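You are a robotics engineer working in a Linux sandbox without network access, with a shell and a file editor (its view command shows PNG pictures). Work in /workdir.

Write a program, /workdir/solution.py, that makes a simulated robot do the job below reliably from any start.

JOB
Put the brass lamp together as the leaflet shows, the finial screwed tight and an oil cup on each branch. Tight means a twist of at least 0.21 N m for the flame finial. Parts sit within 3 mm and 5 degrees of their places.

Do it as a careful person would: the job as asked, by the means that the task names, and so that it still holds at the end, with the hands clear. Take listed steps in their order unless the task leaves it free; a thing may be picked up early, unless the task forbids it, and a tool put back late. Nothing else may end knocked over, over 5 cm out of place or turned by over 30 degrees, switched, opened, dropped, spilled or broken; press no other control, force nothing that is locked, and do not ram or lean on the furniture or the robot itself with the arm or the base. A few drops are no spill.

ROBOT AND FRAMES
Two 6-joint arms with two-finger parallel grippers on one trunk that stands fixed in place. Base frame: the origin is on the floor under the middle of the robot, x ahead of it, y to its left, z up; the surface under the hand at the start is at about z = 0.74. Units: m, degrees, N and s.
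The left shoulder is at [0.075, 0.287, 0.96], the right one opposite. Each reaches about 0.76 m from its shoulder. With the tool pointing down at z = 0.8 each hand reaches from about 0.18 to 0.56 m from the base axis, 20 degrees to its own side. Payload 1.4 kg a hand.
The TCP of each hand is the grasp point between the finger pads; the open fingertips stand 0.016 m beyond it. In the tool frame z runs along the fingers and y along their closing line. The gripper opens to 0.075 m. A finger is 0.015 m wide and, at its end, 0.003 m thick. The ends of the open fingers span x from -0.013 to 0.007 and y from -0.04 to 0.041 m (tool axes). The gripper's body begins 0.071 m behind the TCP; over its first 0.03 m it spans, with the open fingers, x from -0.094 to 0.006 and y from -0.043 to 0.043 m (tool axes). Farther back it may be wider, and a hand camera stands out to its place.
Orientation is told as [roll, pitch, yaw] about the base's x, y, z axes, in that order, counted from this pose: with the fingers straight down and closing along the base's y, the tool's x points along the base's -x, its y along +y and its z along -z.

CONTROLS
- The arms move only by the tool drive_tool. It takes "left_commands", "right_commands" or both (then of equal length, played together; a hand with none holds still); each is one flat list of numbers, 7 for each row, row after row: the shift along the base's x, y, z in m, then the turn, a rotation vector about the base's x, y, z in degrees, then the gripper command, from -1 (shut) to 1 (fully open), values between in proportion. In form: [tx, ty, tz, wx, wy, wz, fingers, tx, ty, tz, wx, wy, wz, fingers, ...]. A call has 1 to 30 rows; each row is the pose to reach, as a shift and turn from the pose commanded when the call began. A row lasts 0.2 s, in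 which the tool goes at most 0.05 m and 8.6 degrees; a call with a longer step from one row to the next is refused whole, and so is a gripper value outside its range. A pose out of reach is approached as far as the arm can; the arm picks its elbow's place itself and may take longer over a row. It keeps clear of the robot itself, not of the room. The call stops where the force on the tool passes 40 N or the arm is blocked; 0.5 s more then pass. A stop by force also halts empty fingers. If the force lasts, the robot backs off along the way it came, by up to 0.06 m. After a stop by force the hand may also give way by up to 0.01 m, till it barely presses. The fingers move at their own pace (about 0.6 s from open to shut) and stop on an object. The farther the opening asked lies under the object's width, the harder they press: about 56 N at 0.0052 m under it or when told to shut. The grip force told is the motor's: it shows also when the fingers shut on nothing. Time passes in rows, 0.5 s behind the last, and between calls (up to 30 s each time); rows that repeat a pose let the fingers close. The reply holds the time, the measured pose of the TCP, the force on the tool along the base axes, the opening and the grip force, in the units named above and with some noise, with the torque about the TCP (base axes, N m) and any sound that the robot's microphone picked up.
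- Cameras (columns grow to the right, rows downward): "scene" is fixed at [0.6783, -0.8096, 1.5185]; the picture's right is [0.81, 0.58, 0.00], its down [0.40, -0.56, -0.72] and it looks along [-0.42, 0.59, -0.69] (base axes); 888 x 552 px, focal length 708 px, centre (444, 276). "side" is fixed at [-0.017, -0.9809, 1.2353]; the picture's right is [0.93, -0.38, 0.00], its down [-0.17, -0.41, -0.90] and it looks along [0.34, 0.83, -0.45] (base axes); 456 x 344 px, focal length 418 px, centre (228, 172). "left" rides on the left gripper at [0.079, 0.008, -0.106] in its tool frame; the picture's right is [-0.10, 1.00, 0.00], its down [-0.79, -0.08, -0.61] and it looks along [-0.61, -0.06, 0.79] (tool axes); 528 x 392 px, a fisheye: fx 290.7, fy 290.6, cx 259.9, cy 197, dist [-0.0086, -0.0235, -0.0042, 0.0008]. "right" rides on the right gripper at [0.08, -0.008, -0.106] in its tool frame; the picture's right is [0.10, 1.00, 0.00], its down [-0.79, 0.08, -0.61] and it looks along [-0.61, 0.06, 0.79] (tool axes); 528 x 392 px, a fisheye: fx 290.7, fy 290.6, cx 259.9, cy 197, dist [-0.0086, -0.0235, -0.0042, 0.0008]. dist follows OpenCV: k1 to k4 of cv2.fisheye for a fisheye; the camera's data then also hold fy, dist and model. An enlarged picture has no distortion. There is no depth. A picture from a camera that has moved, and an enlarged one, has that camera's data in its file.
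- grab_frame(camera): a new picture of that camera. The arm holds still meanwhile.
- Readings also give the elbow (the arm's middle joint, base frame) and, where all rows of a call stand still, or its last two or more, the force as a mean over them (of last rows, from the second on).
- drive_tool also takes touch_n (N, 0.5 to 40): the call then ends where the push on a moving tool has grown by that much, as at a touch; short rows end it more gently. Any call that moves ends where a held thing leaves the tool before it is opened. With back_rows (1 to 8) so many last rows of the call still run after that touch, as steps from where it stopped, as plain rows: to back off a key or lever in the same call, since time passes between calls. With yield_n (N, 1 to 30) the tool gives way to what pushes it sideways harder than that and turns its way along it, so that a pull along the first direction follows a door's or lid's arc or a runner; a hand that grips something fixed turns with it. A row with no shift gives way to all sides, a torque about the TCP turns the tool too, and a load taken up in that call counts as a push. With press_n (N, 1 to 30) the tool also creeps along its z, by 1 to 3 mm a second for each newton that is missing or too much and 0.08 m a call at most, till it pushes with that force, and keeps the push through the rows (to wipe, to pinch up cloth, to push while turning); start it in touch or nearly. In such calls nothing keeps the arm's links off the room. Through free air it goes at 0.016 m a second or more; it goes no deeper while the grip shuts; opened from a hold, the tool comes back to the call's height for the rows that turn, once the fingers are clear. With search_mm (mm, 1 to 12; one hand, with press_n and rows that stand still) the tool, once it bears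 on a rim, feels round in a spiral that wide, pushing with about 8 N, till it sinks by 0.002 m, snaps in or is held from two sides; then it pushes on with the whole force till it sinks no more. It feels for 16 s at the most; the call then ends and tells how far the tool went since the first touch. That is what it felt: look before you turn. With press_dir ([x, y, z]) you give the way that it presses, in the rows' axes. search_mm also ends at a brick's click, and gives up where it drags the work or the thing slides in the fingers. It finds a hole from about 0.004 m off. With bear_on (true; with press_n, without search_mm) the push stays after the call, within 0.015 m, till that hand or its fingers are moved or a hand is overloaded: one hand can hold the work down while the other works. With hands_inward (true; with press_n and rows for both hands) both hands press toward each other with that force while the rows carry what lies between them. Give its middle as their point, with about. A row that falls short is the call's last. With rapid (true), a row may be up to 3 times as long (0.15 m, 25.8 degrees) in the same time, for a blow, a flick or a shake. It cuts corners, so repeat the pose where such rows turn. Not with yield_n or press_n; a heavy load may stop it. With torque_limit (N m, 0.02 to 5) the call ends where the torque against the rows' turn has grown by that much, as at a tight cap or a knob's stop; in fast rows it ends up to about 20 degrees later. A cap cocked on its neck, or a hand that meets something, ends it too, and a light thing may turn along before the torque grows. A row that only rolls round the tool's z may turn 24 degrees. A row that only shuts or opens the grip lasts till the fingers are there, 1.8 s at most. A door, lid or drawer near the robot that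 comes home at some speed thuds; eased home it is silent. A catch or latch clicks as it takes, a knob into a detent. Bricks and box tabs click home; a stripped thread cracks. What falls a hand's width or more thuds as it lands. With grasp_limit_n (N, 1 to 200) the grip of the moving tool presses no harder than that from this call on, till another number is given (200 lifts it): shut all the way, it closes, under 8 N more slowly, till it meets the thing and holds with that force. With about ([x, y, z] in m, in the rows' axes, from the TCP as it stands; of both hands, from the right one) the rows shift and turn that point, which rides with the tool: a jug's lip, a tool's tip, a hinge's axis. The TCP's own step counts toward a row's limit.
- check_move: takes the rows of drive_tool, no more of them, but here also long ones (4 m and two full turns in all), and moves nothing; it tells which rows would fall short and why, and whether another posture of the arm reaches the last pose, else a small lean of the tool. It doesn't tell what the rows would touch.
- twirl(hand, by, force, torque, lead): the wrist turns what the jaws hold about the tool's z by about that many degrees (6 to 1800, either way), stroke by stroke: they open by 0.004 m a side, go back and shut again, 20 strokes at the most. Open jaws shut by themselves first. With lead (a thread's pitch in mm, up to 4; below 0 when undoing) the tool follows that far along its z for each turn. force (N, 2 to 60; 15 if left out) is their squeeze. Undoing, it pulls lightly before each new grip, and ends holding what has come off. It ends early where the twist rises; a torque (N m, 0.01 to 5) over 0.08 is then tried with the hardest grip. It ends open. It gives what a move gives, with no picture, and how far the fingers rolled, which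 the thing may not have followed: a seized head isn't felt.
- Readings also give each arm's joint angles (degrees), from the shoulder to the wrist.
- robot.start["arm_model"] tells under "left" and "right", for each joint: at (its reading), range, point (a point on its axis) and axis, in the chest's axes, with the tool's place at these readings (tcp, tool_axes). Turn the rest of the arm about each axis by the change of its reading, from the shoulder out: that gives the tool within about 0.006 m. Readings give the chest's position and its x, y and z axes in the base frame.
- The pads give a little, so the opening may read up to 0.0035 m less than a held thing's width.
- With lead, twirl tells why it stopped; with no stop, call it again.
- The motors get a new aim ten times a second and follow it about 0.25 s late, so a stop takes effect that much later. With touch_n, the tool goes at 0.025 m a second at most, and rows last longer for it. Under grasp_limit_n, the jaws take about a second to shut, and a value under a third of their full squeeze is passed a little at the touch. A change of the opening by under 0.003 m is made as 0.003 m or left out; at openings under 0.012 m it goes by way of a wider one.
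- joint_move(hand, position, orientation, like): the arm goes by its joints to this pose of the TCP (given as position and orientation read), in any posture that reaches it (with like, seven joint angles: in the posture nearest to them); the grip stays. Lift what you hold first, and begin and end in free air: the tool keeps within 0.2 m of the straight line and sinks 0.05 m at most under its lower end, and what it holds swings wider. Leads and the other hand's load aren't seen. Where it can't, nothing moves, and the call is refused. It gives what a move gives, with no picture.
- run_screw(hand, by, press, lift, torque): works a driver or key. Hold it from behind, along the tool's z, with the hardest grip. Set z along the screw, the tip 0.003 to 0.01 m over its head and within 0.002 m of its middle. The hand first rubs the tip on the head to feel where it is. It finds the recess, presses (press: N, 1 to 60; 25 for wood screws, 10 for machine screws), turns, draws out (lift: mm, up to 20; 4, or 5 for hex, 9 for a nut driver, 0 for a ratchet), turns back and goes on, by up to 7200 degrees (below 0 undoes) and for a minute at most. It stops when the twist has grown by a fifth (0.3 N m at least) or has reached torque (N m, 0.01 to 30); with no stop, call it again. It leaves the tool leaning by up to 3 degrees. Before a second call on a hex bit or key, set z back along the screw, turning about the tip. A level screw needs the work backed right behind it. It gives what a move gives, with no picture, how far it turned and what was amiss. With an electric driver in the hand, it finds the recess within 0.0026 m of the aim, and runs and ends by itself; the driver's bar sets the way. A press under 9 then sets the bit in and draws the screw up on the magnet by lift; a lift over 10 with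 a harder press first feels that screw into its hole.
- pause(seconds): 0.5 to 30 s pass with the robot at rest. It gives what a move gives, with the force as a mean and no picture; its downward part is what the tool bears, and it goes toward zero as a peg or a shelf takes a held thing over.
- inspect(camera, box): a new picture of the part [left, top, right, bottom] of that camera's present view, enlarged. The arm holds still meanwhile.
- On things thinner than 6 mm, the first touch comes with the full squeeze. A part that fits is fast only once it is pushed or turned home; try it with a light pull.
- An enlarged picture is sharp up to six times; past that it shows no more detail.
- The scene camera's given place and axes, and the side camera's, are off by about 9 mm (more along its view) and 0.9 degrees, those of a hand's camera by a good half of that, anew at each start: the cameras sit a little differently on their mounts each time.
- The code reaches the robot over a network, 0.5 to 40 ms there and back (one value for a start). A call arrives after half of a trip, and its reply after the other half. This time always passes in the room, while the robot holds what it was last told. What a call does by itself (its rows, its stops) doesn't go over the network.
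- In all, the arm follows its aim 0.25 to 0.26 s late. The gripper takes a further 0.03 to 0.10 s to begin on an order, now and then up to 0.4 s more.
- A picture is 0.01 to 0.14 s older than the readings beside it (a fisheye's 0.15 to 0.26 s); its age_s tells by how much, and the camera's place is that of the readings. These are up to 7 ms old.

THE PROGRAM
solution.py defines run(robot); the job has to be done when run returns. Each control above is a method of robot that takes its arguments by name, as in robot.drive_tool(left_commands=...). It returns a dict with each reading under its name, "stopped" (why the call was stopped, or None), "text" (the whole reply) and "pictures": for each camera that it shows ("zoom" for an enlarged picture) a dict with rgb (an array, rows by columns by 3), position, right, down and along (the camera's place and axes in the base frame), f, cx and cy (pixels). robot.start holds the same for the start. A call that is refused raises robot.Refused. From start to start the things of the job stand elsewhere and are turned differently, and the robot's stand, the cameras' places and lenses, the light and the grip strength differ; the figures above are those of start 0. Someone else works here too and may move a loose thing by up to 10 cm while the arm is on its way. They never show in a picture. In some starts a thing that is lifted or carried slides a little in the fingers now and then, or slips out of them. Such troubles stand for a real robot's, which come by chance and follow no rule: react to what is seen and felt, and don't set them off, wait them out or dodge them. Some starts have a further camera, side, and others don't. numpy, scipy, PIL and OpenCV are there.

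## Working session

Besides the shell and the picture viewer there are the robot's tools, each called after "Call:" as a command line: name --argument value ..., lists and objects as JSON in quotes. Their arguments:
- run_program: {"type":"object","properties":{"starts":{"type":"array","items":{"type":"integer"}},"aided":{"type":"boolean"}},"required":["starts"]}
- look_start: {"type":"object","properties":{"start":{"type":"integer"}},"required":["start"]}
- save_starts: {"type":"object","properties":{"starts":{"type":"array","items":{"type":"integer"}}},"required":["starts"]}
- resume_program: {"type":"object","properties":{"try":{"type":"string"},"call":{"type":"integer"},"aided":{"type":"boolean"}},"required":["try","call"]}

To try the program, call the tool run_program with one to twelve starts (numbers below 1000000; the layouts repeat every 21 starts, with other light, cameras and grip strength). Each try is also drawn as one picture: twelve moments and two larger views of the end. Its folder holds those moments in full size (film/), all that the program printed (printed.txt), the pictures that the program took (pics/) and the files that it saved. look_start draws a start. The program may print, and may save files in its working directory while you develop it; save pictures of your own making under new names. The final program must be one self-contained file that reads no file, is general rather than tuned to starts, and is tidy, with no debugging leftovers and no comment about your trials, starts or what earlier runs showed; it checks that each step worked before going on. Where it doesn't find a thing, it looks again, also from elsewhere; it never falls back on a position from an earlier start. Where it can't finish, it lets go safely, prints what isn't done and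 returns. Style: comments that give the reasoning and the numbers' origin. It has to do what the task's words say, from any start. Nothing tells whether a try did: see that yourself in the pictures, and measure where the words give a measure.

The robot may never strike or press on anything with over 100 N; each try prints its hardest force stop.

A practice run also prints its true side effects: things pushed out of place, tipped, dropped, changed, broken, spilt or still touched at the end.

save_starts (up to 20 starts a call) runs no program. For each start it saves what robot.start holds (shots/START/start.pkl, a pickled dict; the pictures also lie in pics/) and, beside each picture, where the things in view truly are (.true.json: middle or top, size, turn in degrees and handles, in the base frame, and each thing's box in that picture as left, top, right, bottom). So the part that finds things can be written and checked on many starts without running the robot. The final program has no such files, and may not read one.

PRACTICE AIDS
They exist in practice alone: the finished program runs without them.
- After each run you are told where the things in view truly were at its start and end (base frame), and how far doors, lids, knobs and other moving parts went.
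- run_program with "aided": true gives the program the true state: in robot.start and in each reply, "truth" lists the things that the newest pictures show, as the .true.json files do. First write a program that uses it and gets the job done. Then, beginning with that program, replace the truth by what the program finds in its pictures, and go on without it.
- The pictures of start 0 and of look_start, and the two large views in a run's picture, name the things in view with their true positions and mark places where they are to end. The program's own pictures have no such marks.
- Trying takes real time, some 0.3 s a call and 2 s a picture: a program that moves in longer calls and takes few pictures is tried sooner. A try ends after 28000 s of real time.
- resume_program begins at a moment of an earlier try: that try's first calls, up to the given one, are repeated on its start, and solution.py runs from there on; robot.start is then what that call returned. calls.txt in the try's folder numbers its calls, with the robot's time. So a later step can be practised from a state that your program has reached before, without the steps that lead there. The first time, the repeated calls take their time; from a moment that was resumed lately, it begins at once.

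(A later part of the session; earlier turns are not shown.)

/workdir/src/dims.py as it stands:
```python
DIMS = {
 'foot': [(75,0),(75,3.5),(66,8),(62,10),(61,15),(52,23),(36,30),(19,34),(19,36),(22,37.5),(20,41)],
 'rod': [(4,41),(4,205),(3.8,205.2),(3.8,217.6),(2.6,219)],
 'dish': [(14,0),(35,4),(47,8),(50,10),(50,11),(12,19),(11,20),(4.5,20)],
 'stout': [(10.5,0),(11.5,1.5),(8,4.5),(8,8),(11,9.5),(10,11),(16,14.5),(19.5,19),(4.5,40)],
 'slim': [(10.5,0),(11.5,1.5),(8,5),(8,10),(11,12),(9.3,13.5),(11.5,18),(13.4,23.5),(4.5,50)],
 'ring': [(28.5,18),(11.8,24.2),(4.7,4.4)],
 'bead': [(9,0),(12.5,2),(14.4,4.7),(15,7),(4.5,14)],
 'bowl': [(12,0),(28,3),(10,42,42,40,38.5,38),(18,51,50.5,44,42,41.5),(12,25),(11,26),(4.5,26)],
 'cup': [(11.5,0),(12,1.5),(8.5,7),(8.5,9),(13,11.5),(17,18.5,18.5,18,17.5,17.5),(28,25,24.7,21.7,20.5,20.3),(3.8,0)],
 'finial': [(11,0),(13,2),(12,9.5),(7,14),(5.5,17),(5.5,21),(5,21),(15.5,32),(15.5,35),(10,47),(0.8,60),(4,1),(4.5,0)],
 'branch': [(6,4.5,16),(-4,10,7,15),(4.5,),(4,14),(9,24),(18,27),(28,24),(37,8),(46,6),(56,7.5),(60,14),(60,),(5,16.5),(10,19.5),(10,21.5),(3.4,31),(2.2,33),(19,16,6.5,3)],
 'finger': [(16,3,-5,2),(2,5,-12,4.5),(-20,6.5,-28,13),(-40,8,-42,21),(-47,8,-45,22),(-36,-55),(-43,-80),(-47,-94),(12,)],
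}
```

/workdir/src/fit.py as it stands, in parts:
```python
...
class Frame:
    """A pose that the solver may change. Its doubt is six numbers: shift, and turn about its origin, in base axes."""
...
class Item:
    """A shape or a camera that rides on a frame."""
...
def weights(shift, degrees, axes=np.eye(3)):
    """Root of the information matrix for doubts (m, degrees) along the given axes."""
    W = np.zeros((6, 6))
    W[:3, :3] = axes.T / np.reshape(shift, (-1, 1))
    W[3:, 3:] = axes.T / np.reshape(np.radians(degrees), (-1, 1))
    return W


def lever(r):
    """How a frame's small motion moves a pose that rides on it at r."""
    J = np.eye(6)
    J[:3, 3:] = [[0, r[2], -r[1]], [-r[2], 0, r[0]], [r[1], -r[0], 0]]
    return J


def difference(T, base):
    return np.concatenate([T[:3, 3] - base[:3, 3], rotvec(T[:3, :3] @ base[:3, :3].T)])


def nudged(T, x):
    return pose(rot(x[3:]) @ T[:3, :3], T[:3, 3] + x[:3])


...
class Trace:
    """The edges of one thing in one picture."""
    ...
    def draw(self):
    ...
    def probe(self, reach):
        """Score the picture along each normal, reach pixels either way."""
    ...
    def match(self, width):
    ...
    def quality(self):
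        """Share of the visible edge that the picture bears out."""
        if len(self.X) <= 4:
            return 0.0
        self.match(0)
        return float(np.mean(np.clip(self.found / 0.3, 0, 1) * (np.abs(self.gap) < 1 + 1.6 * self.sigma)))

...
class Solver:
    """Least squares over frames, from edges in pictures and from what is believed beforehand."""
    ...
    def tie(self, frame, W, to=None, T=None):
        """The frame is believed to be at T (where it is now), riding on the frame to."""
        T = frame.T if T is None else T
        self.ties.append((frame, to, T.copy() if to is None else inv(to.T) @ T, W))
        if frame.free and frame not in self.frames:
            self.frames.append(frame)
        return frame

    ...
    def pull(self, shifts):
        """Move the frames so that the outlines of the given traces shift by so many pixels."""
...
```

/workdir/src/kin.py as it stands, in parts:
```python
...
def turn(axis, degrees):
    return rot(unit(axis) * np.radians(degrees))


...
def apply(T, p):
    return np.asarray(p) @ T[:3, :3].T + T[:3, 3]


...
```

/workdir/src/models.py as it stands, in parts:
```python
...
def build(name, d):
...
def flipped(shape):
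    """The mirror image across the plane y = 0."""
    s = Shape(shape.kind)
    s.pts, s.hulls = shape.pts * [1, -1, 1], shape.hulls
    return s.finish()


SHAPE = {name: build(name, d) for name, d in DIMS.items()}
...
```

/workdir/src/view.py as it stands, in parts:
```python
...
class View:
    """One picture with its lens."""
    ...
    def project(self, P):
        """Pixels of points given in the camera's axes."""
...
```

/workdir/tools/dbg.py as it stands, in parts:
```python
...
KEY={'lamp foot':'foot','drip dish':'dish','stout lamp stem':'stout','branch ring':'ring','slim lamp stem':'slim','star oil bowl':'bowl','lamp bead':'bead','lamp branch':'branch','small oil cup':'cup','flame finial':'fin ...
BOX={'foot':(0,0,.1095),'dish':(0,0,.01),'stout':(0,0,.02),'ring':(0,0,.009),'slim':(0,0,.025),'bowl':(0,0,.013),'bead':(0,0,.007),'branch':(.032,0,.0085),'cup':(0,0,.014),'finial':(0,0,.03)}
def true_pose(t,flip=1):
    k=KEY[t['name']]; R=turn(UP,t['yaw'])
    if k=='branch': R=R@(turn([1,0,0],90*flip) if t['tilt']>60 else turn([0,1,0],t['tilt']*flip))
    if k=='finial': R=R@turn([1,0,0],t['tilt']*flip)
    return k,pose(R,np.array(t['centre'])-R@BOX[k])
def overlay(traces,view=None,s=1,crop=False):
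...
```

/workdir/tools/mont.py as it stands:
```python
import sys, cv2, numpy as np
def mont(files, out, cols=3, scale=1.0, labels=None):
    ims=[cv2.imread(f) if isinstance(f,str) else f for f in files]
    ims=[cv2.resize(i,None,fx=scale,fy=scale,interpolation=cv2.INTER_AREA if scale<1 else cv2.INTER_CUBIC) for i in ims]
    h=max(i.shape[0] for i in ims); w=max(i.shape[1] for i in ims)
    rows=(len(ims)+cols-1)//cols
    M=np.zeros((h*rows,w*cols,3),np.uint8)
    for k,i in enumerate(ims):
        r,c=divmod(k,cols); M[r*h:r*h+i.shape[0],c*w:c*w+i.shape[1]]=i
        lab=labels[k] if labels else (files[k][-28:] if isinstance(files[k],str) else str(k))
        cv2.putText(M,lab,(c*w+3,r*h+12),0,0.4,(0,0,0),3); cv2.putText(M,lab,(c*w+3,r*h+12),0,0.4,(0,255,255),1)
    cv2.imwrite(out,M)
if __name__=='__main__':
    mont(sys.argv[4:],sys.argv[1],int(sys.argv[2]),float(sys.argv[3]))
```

View /workdir/v/a.png

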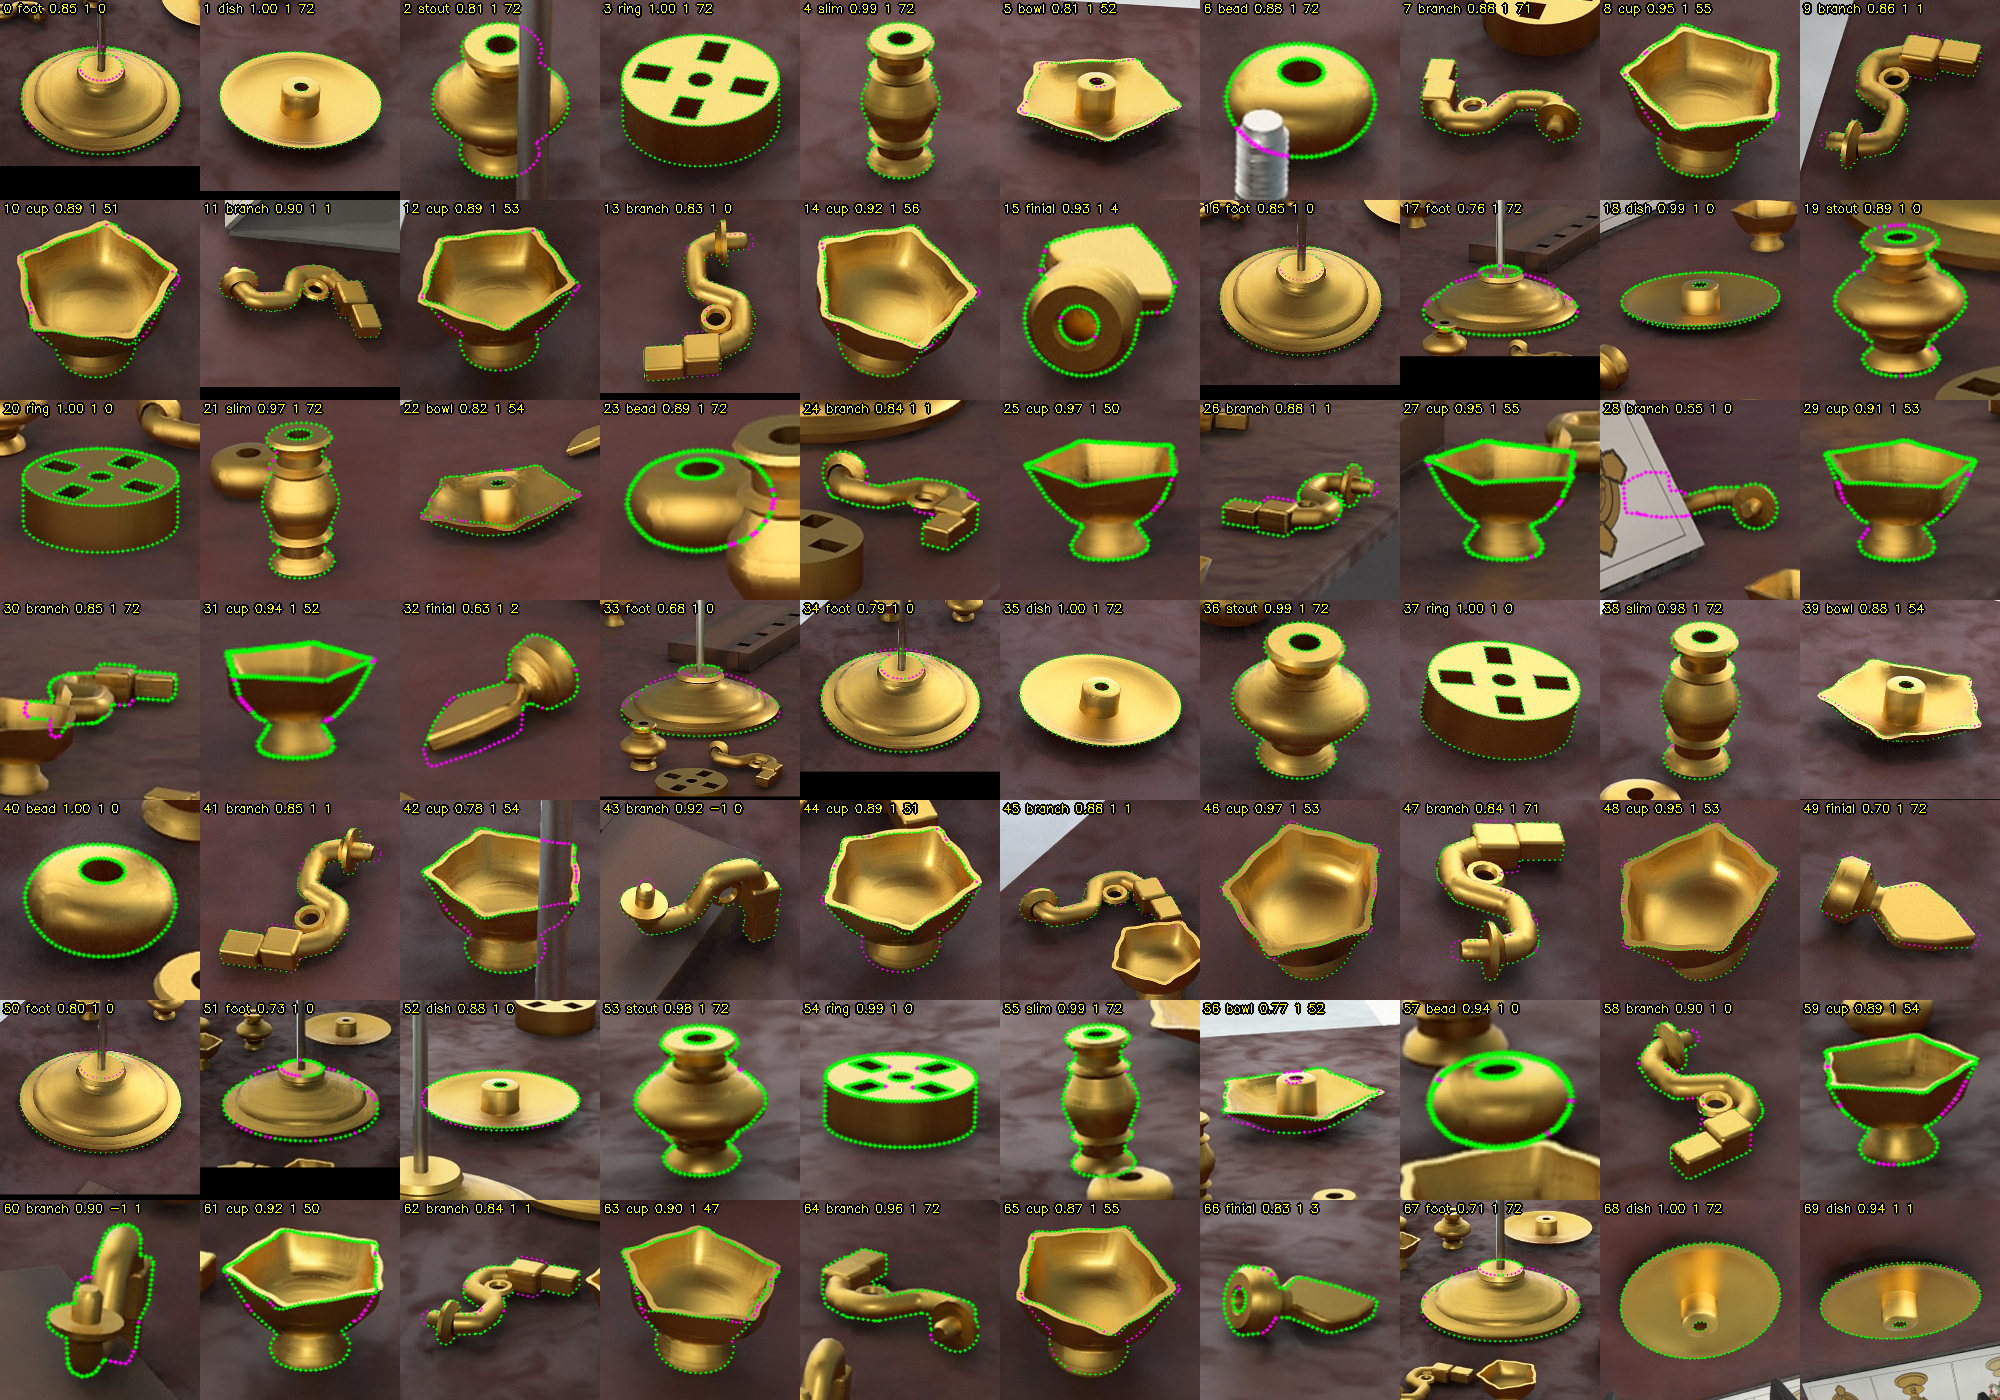

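```bash
cd /workdir; cat > tools/parfit.py <<'E'
from dbg import *
import models, dims
def flat(d): return np.array([v for t in d for v in t],float)
def unflat(d,x):
    it=iter(x); return [tuple(round(float(next(it)),3) for _ in t) for t in d]
def save_dims(D):
    with open('/workdir/src/dims.py','w') as f:
        f.write('DIMS = {\n'+''.join(" %r: %s,\n"%(k,[tuple(round(v,2) for v in t) for t in d]) for k,d in D.items())+'}\n')
def parfit(S,traces,fixed,reaches,sig=1.0,names=None):
    """traces: list of (key, trace, mirror)"""
    D=dict(dims.DIMS); names=names or sorted({k for k,*_ in traces}); x0={k:flat(D[k]) for k in names}; x={k:x0[k].copy() for k in names}
    n0=6*len(S.frames); off={}; n=n0
    for k in names: off[k]=n; n+=len(x[k])
    idx={f:6*i for i,f in enumerate(S.frames)}
    for reach in reaches:
        sh={k:models.build(k,unflat(D[k],x[k])) for k in names}; dP={}
        for k in names:
            dP[k]=np.stack([(models.build(k,unflat(D[k],x[k]+0.01*np.eye(len(x[k]))[j])).pts-sh[k].pts)/0.01 for j in range(len(x[k]))],-1)
        A=np.eye(n)*1e-3; b=np.zeros(n)
        for frame,to,T,W in S.ties:
            if not frame.free: continue
            i=idx[frame]; cols=list(range(i,i+6)); J=W
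            if to is not None:
                T=to.T@T
                if to.free: J=np.hstack([W,-W@lever(T[:3,3]-to.T[:3,3])]); cols+=list(range(idx[to],idx[to]+6))
            A[np.ix_(cols,cols)]+=J.T@J; b[cols]-=J.T@(W@difference(frame.T,T))
        for k in names:
            w=np.full(len(x[k]),1/sig**2); 
            for j in fixed.get(k,[]): w[j]=1e6
            s=slice(off[k],off[k]+len(w)); A[s,s]+=np.diag(w); b[s]-=w*(x[k]-x0[k])
        for k,tr,mir in traces:
            if k in names: tr.shape=tr.thing.what=models.flipped(sh[k]) if mir else sh[k]
            if not tr.draw(): continue
            r=max(reach*tr.scale,3); tr.probe(r); world,g,gap,w=tr.match(0.35*r)
            Js=[];cols=[]
            for f,sg in ((tr.thing.frame,1),(tr.camera.frame,-1)):
                if f.free: Js.append(sg*np.hstack([g,np.cross(world-f.T[:3,3],g)])); cols+=list(range(idx[f],idx[f]+6))
            if k in names:
                a,bb,t=tr.ends; dX=dP[k][a]*(1-t[:,None,None])+dP[k][bb]*t[:,None,None]
                if mir: dX=dX*np.array([1,-1,1])[:,None]
                Js.append(np.einsum('ni,nij->nj',g@tr.thing.T[:3,:3],dX)); cols+=list(range(off[k],off[k]+len(x[k])))
            J=np.hstack(Js); A[np.ix_(cols,cols)]+=J.T@(J*w[:,None]); b[cols]+=J.T@(w*gap)
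        dx=np.linalg.solve(A,b)
        for f in S.frames: f.T=nudged(f.T,dx[idx[f]:idx[f]+6])
        for k in names: x[k]+=dx[off[k]:off[k]+len(x[k])]
    for k in names: D[k]=unflat(D[k],x[k])
    return D
E
cat > tools/t2.py <<'E'
from parfit import *
recs=pickle.load(open('/workdir/v/recs.pkl','rb'))
S=Solver(); cams={}; bodies={}; traces=[]
for r in recs:
    if r['q']<0.6: continue
    V=View(r['pic']); th=json.load(open(f'/workdir/shots/{r["s"]}/pics/000_scene.true.json'))['things']
    t=min(th,key=lambda t:np.linalg.norm(np.array(t['centre'])-apply(r['B'],BOX[r['k']]))+(KEY[t['name']]!=r['k']))
    key=(r['s'],tuple(t['centre']))
    if key not in bodies:
        k,T=true_pose(t,-1 if (r['k']=='branch' and t['tilt']<10) else 1)
        if k in('cup','bowl'): T[:3,:3]=turn(UP,90)@T[:3,:3]
        if t['tilt']: B=S.tie(Frame(r['B']),weights(.004,3))
        else:
            if k=='bowl' : T[:3,3]=np.array(t['centre'])-T[:3,:3]@[.005,0,.013]
            B=S.tie(Frame(T),weights([.003,.003,.0001] if k in('cup','bowl') else [.0003,.0003,.0001],[.1,.1,2]))
        bodies[key]=B
    B=bodies[key]; Cfit=B.T@inv(r['B'])@r['C']
    if r['cam'] in('scene','side'):
        ck=(r['s'],r['cam'])
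        if ck not in cams: cams[ck]=(S.tie(Frame(V.read),weights(.01,1)),[])
        C=cams[ck][0]
    else: C=S.tie(Frame(Cfit),weights(.01,3))
    tr=Trace(Item(V,C),Item(SHAPE[r['k']],B),[],count=200,slack=0.0002); traces.append((r['k'],tr,0))
    if r['cam'] in('scene','side'): cams[ck][1].append((tr,Cfit))
    if r['k']=='foot': traces.append(('rod',Trace(tr.camera,Item(SHAPE['rod'],B),[tr.thing],count=100),0))
for ck,(C,L) in cams.items():
    s=Solver(); s.tie(C,weights(.01,1)); sh=[]
    for tr,Cf in L:
        t2=Trace(tr.camera,Item(tr.shape,Frame(tr.thing.T,False)),[]); t2.draw()
        c=apply(tr.thing.T,tr.shape.centre); sh.append((t2,t2.view.project(apply(inv(Cf),c))-t2.view.project(apply(inv(C.T),c))))
    s.pull(sh)
fixed={'foot':[0,1],'rod':[1,3,5,9],'dish':[1,13,15],'stout':[1],'slim':[1],'ring':[1],'bead':[1,7],'bowl':[1,19],'cup':[1,16],'finial':[1],'branch':[2]}
D=parfit(S,traces,fixed,[.004,.003,.003,.002,.002,.002,.0015,.001,.001,.001,.001,.001],sig=1.5)
save_dims(D); print(open('/workdir/src/dims.py').read())
for ck,(C,L) in cams.items(): print(ck,difference(C.T,L[0][0].view.read)*[1e3,1e3,1e3,57,57,57])
sel=[(k,t) for k,t,_ in traces if k in('foot','bowl','cup','finial','branch')][::2]
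print({k:np.round(np.median([t.quality() for kk,t,_ in traces if kk==k and t.draw() and not t.probe(4)]),2) for k in D if k!='finger'})
mont([overlay([t],crop=330) for k,t in sel[:24]],'/workdir/v/a.png',6,1)
for (s,c),B in bodies.items():
    if abs(B.T[2,2])<0.9995: print(s,c,B.T[2],B.T[:3,3])
E
cp src/dims.py v/dims0.py; cd tools; time python3 t2.py
```

```text
DIMS = {
 'foot': [(75.0, 0.0), (75.03, 6.56), (66.0, 8.0), (62.0, 10.0), (60.55, 14.56), (51.87, 23.29), (36.08, 30.2), (19.0, 34.0), (19.0, 36.0), (21.96, 37.49), (21.07, 40.54)],
 'rod': [(3.97, 41.0), (4.0, 205.0), (3.99, 205.2), (3.78, 217.45), (3.12, 219.0)],
 'dish': [(14.0, 0.0), (35.0, 4.0), (45.42, 6.95), (49.78, 10.65), (50.12, 11.01), (12.0, 19.0), (11.0, 20.0), (4.48, 20.0)],
 'stout': [(10.5, -0.0), (11.5, 1.7), (9.43, 5.29), (7.84, 7.9), (11.11, 9.61), (10.03, 10.96), (16.44, 14.72), (19.39, 17.53), (4.52, 40.0)],
 'slim': [(10.51, -0.0), (11.5, 1.65), (8.15, 7.21), (7.78, 10.01), (11.06, 11.97), (8.81, 13.9), (11.22, 18.57), (13.22, 22.31), (4.53, 50.0)],
 'ring': [(29.01, 18.0), (12.15, 24.82), (4.84, 4.52)],
 'bead': [(9.89, -0.0), (13.39, 1.96), (14.94, 4.99), (14.94, 7.0), (4.57, 14.0)],
 'bowl': [(12.0, 0.0), (27.25, 2.86), (10.13, 41.42, 41.66, 39.08, 37.96, 37.71), (17.22, 49.88, 49.33, 43.18, 41.59, 41.66), (12.0, 25.0), (11.0, 26.0), (4.42, 26.0)],
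 'cup': [(11.34, 0.0), (12.17, 1.13), (8.73, 6.25), (8.35, 10.01), (15.81, 13.03), (17.33, 18.5, 19.77, 19.84, 17.5, 17.5), (28.0, 24.83, 24.57, 22.12, 21.28, 21.39), (3.8, 0.0)],
 'finial': [(11.54, -0.0), (13.06, 1.43), (12.85, 9.96), (7.67, 14.15), (6.06, 16.79), (5.77, 20.79), (6.4, 19.53), (15.3, 30.18), (15.39, 34.1), (10.37, 46.21), (0.7, 58.79), (3.28, 0.69), (4.47, 0.0)],
 'branch': [(5.91, 4.41, 16.0), (-3.83, 9.81, 5.8, 16.5), (4.98,), (3.84, 14.1), (10.59, 25.14), (16.86, 27.03), (26.89, 25.32), (36.25, 8.7), (45.75, 7.33), (54.74, 8.19), (59.16, 14.12), (59.99,), (5.84, 16.7), (9.94, 19.69), (9.97, 21.8), (3.97, 28.78), (2.58, 30.76), (19.8, 15.48, 6.98, 1.51)],
 'finger': [(16, 3, -5, 2), (2, 5, -12, 4.5), (-20, 6.5, -28, 13), (-40, 8, -42, 21), (-47, 8, -45, 22), (-36, -55), (-43, -80), (-47, -94), (12,)],
}

(7, 'scene') [10.4393  1.7289 -0.2918  0.567  -0.1821 -0.4615]
(7, 'side') [-0.0186  8.4195  0.6044 -0.3418 -0.0338 -0.1286]
(4, 'scene') [ 8.2453 -7.6237  4.5016  0.3126  0.3334  0.3487]
(4, 'side') [ 0.9932  7.3243 -2.184  -0.2461 -0.0081  0.1165]
{'foot': np.float64(0.67), 'rod': np.float64(1.0), 'dish': np.float64(1.0), 'stout': np.float64(0.95), 'slim': np.float64(0.97), 'ring': np.float64(1.0), 'bead': np.float64(0.97), 'bowl': np.float64(0.69), 'cup': np.float64(0.79), 'finial': np.float64(0.91), 'branch': np.float64(0.94)}
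7 (0.348, 0.174, 0.748) [ 0.0605  0.9982 -0.0013  0.7464] [0.317  0.1837 0.7464]
7 (0.317, -0.197, 0.748) [ 0.0656  0.9978 -0.0012  0.7464] [ 0.3284 -0.166   0.7464]
7 (0.725, -0.071, 0.748) [0.0626 0.998  0.0092 0.7474] [ 0.7577 -0.0738  0.7474]
7 (0.407, -0.289, 0.748) [ 0.0585  0.9983 -0.0047  0.7466] [ 0.405  -0.3212  0.7466]
7 (0.531, 0.363, 0.749) [ 0.2167  0.9536 -0.2088  0.7547] [0.5257 0.3345 0.7547]
4 (0.417, -0.278, 0.748) [0.0628 0.998  0.     0.7466] [ 0.4211 -0.3116  0.7466]
4 (0.63, -0.128, 0.767) [0.06   0.0065 0.9982 0.7569] [ 0.649  -0.1028  0.7569]
4 (0.39, -0.108, 0.748) [0.0581 0.9983 0.0013 0.7466] [ 0.4156 -0.0866  0.7466]
4 (0.724, -0.007, 0.748) [ 0.0644  0.9979 -0.0057  0.7465] [0.7151 0.0246 0.7465]
4 (0.692, 0.201, 0.749) [ 0.2244  0.9546 -0.1958  0.755 ] [0.6635 0.196  0.755 ]
3 (0.515, -0.454, 0.748) [ 0.0488  0.9985 -0.0245  0.7477] [ 0.5467 -0.466   0.7477]
3 (0.299, -0.413, 0.748) [0.0475 0.9988 0.0101 0.7469] [ 0.2759 -0.3895  0.7469]
16 (0.393, 0.211, 0.749) [ 0.1821  0.948  -0.2612  0.7548] [0.3643 0.2142 0.7548]
16 (0.638, -0.332, 0.748) [0.0531 0.9986 0.0018 0.7479] [ 0.6276 -0.3636  0.7479]
16 (0.457, -0.575, 0.748) [0.0319 0.9994 0.0155 0.7482] [ 0.49   -0.5716  0.7482]
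16 (0.385, -0.294, 0.748) [ 0.0293  0.9994 -0.0157  0.7474] [ 0.3589 -0.2733  0.7474]
16 (0.505, -0.481, 0.748) [0.0493 0.9988 0.0076 0.7477] [ 0.5309 -0.5025  0.7477]
real	0m7.858s
user	0m6.427s
sys	0m0.824s
```

View /workdir/v/a.png

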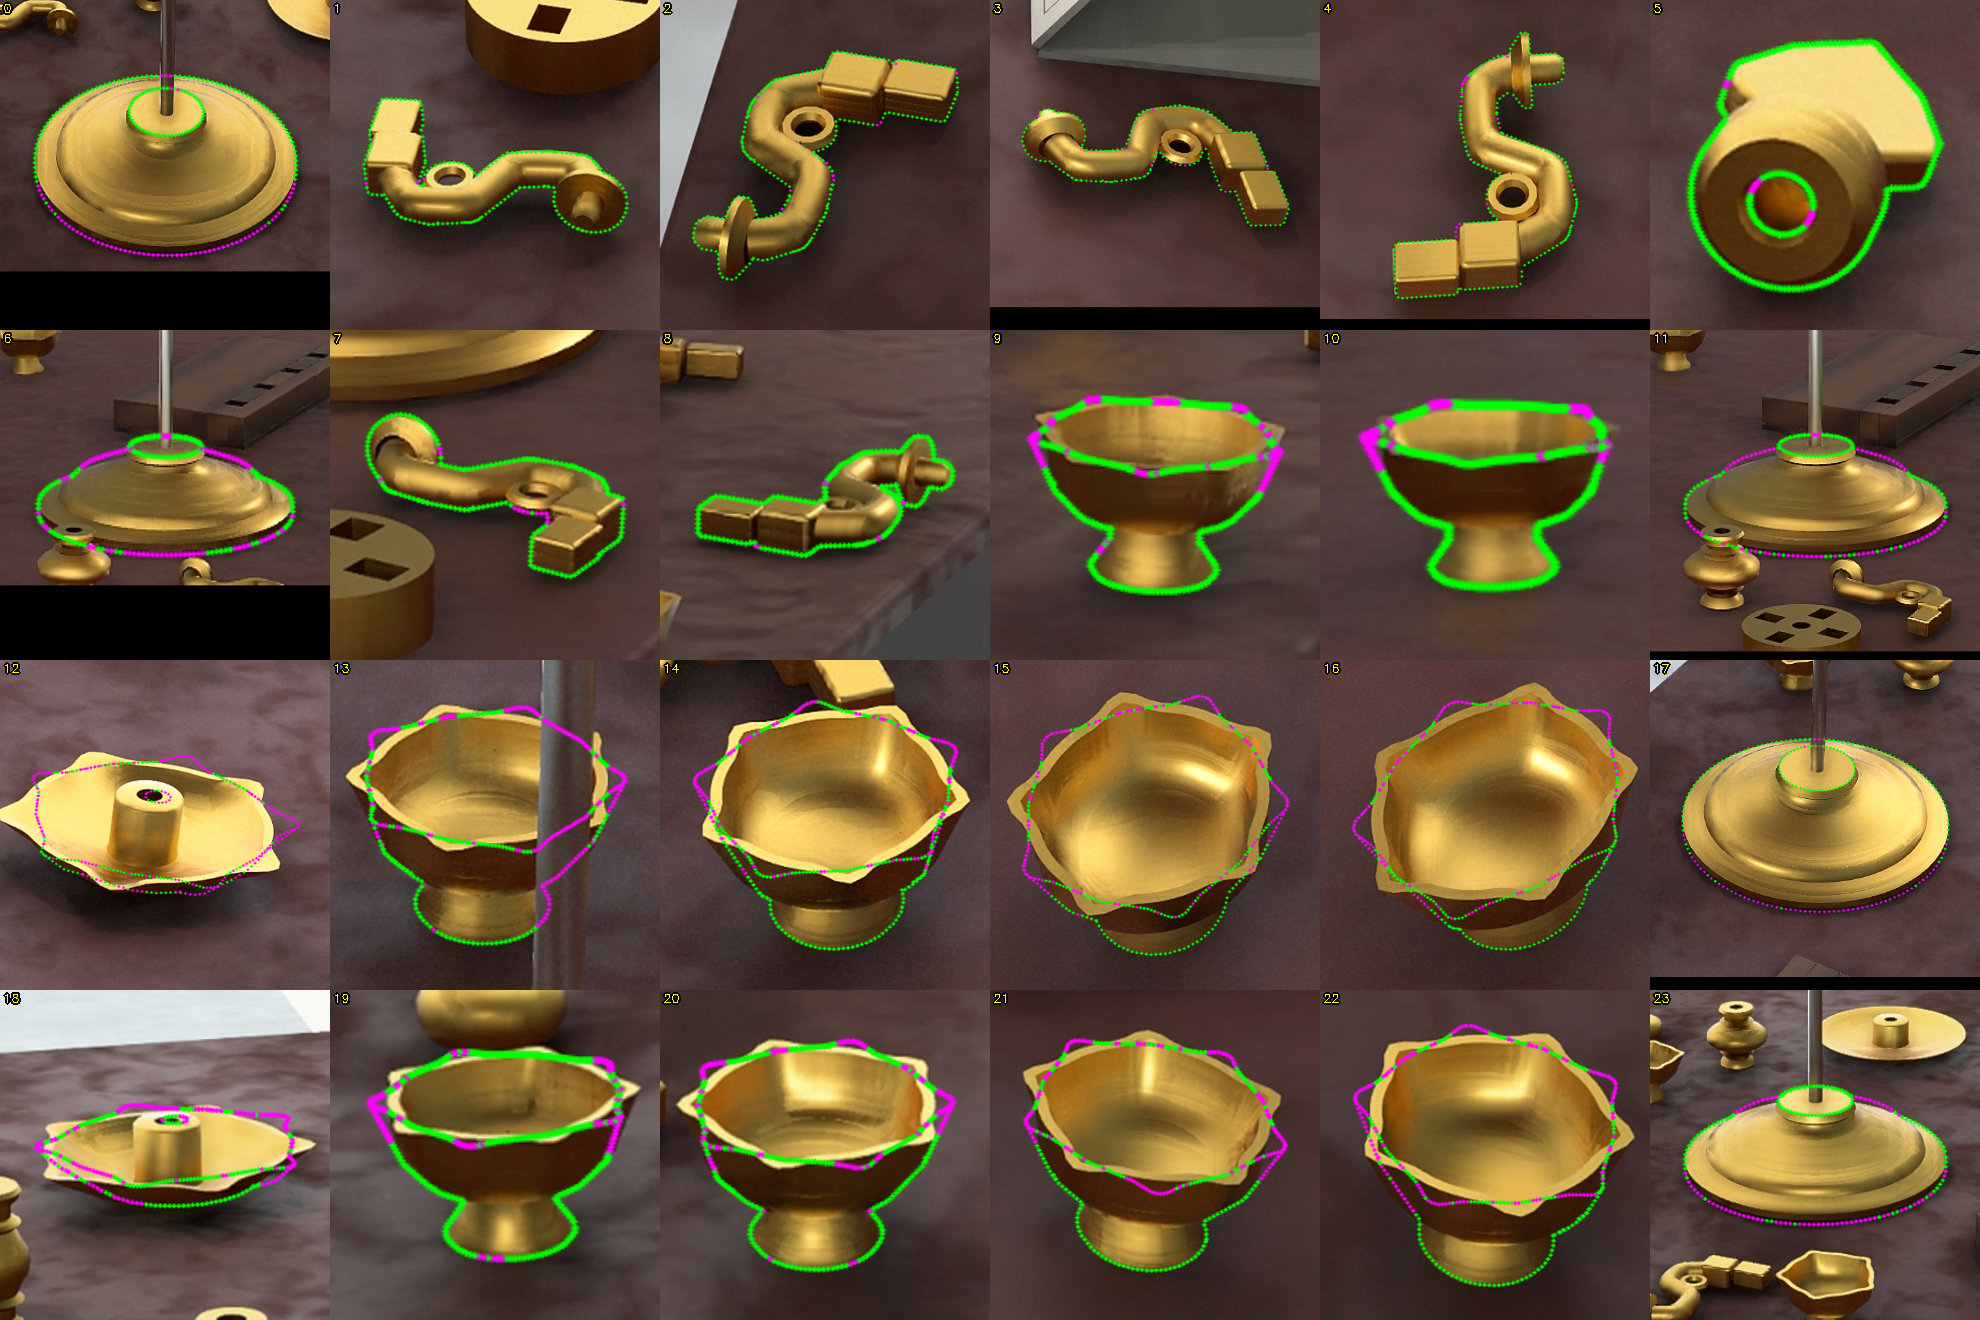

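```bash
cd /workdir; python3 - <<'E'
import re
s=open('src/dims.py').read(); s0=open('v/dims0.py').read()
for k in ('bowl','cup'):
    s=re.sub(r" '%s':.*\n"%k, re.search(r" '%s':.*\n"%k,s0).group(0), s)
s=re.sub(r" 'foot':.*\n"," 'foot': [(75,3),(75,6.5),(64,8),(61,11),(59,14),(48,20),(34,26),(19,32),(19,36),(22,37.5),(21,40.5)],\n",s)
open('src/dims.py','w').write(s)
t=open('tools/t2.py').read()
t=t.replace("turn(UP,90)@T[:3,:3]","turn(UP,54)@T[:3,:3]").replace("if k=='bowl' : T[:3,3]=np.array(t['centre'])-T[:3,:3]@[.005,0,.013]","if k in('cup','bowl'): T[:2,3]=r['B'][:2,3]").replace("'foot':[0,1]","'foot':[]")
t=t.replace("    if abs(B.T[2,2])<0.9995: print(s,c,B.T[2],B.T[:3,3])","    if c[2] in(.753,.754): print(s,c,(np.array(c)-B.T[:3,3])@B.T[:3,:3]*1000)").replace("('foot','bowl','cup','finial','branch')][::2]","('foot','bowl','cup','finial')][::2]").replace("sel[:24]","sel[:6]+sel[-12:]")
open('tools/t2.py','w').write(t)
E
cd tools; time python3 t2.py | cut -c1-330 | head -28
```

```text
DIMS = {
 'foot': [(74.7, 2.3), (74.89, 6.68), (64.0, 8.0), (61.0, 11.0), (60.01, 15.62), (48.25, 20.61), (34.14, 26.34), (19.0, 32.0), (19.0, 36.0), (22.48, 37.03), (21.05, 40.52)],
 'rod': [(3.97, 41.0), (3.98, 205.0), (3.97, 205.2), (3.8, 217.31), (2.93, 219.0)],
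 'dish': [(14.0, 0.0), (35.0, 4.0), (44.96, 6.69), (49.94, 10.86), (50.07, 11.01), (12.0, 19.0), (11.0, 20.0), (4.48, 20.0)],
 'stout': [(10.46, -0.0), (11.48, 1.69), (9.9, 4.91), (7.25, 7.48), (11.09, 9.63), (10.05, 10.93), (16.59, 14.87), (19.36, 17.52), (4.52, 40.0)],
 'slim': [(10.47, -0.0), (11.48, 1.68), (8.04, 7.71), (7.9, 9.88), (11.04, 12.0), (8.74, 13.87), (11.25, 18.67), (13.19, 22.27), (4.52, 50.0)],
 'ring': [(28.99, 18.0), (12.14, 24.8), (4.83, 4.52)],
 'bead': [(9.88, 0.0), (13.37, 1.97), (14.94, 5.01), (14.91, 7.0), (4.56, 14.0)],
 'bowl': [(12.0, 0.0), (29.8, 3.3), (9.37, 42.0, 42.84, 39.36, 38.55, 38.44), (16.86, 51.26, 50.64, 44.49, 42.68, 42.9), (12.0, 25.0), (11.0, 26.0), (4.46, 26.0)],
 'cup': [(11.61, 0.0), (12.21, 0.61), (8.72, 6.55), (8.38, 10.02), (15.78, 12.91), (16.14, 18.5, 19.59, 18.91, 18.99, 17.5), (28.0, 25.07, 24.86, 22.39, 21.48, 21.6), (3.8, 0.0)],
 'finial': [(11.65, -0.0), (13.06, 1.35), (12.85, 9.94), (7.67, 14.34), (6.08, 16.29), (5.88, 20.66), (6.5, 19.21), (15.14, 29.41), (15.51, 33.55), (10.54, 45.83), (0.83, 58.39), (3.0, 0.6), (4.47, 0.0)],
 'branch': [(5.91, 4.39, 16.0), (-3.83, 9.8, 5.78, 16.44), (4.98,), (3.87, 14.08), (10.59, 25.03), (15.86, 26.89), (26.6, 25.51), (36.23, 8.67), (45.08, 7.28), (54.52, 8.06), (59.06, 13.95), (59.91,), (6.0, 16.71), (9.93, 19.62), (9.95, 21.72), (3.97, 28.61), (2.6, 30.66), (19.79, 15.34, 6.99, 1.42)],
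 'finger': [(16, 3, -5, 2), (2, 5, -12, 4.5), (-20, 6.5, -28, 13), (-40, 8, -42, 21), (-47, 8, -45, 22), (-36, -55), (-43, -80), (-47, -94), (12,)],
}

(7, 'scene') [10.6827  2.0545 -2.3837  0.6234 -0.1686 -0.4544]
(7, 'side') [ 0.5782  7.7002  0.0658 -0.3433 -0.0465 -0.1397]
(4, 'scene') [ 6.5793 -7.1822  2.2985  0.3851  0.313   0.3039]
(4, 'side') [ 1.3518  9.1065 -4.2117 -0.1824  0.0074  0.107 ]
{'foot': np.float64(0.92), 'rod': np.float64(0.99), 'dish': np.float64(1.0), 'stout': np.float64(0.94), 'slim': np.float64(0.96), 'ring': np.float64(1.0), 'bead': np.float64(0.97), 'bowl': np.float64(0.8), 'cup': np.float64(0.97), 'finial': np.float64(0.92), 'branch': np.float64(0.94)}
7 (0.513, 0.491, 0.753) [-0.1886 -0.6309 13.027 ]
7 (0.582, 0.074, 0.754) [-0.2892  0.3825 14.0518]
7 (0.403, -0.185, 0.754) [-0.3737 -0.9636 14.0061]
7 (0.322, -0.015, 0.754) [ 0.7253  0.0003 14.0117]
7 (0.681, -0.191, 0.754) [-0.2959 -0.0414 13.9697]
4 (0.492, 0.448, 0.753) [-0.2732 -0.591  12.9941]
4 (0.404, 0.164, 0.754) [-0.3771  0.0553 13.9789]
4 (0.45, -0.137, 0.754) [ 0.1033 -0.6475 14.0226]
real	0m8.038s
user	0m7.023s
sys	0m0.746s
```

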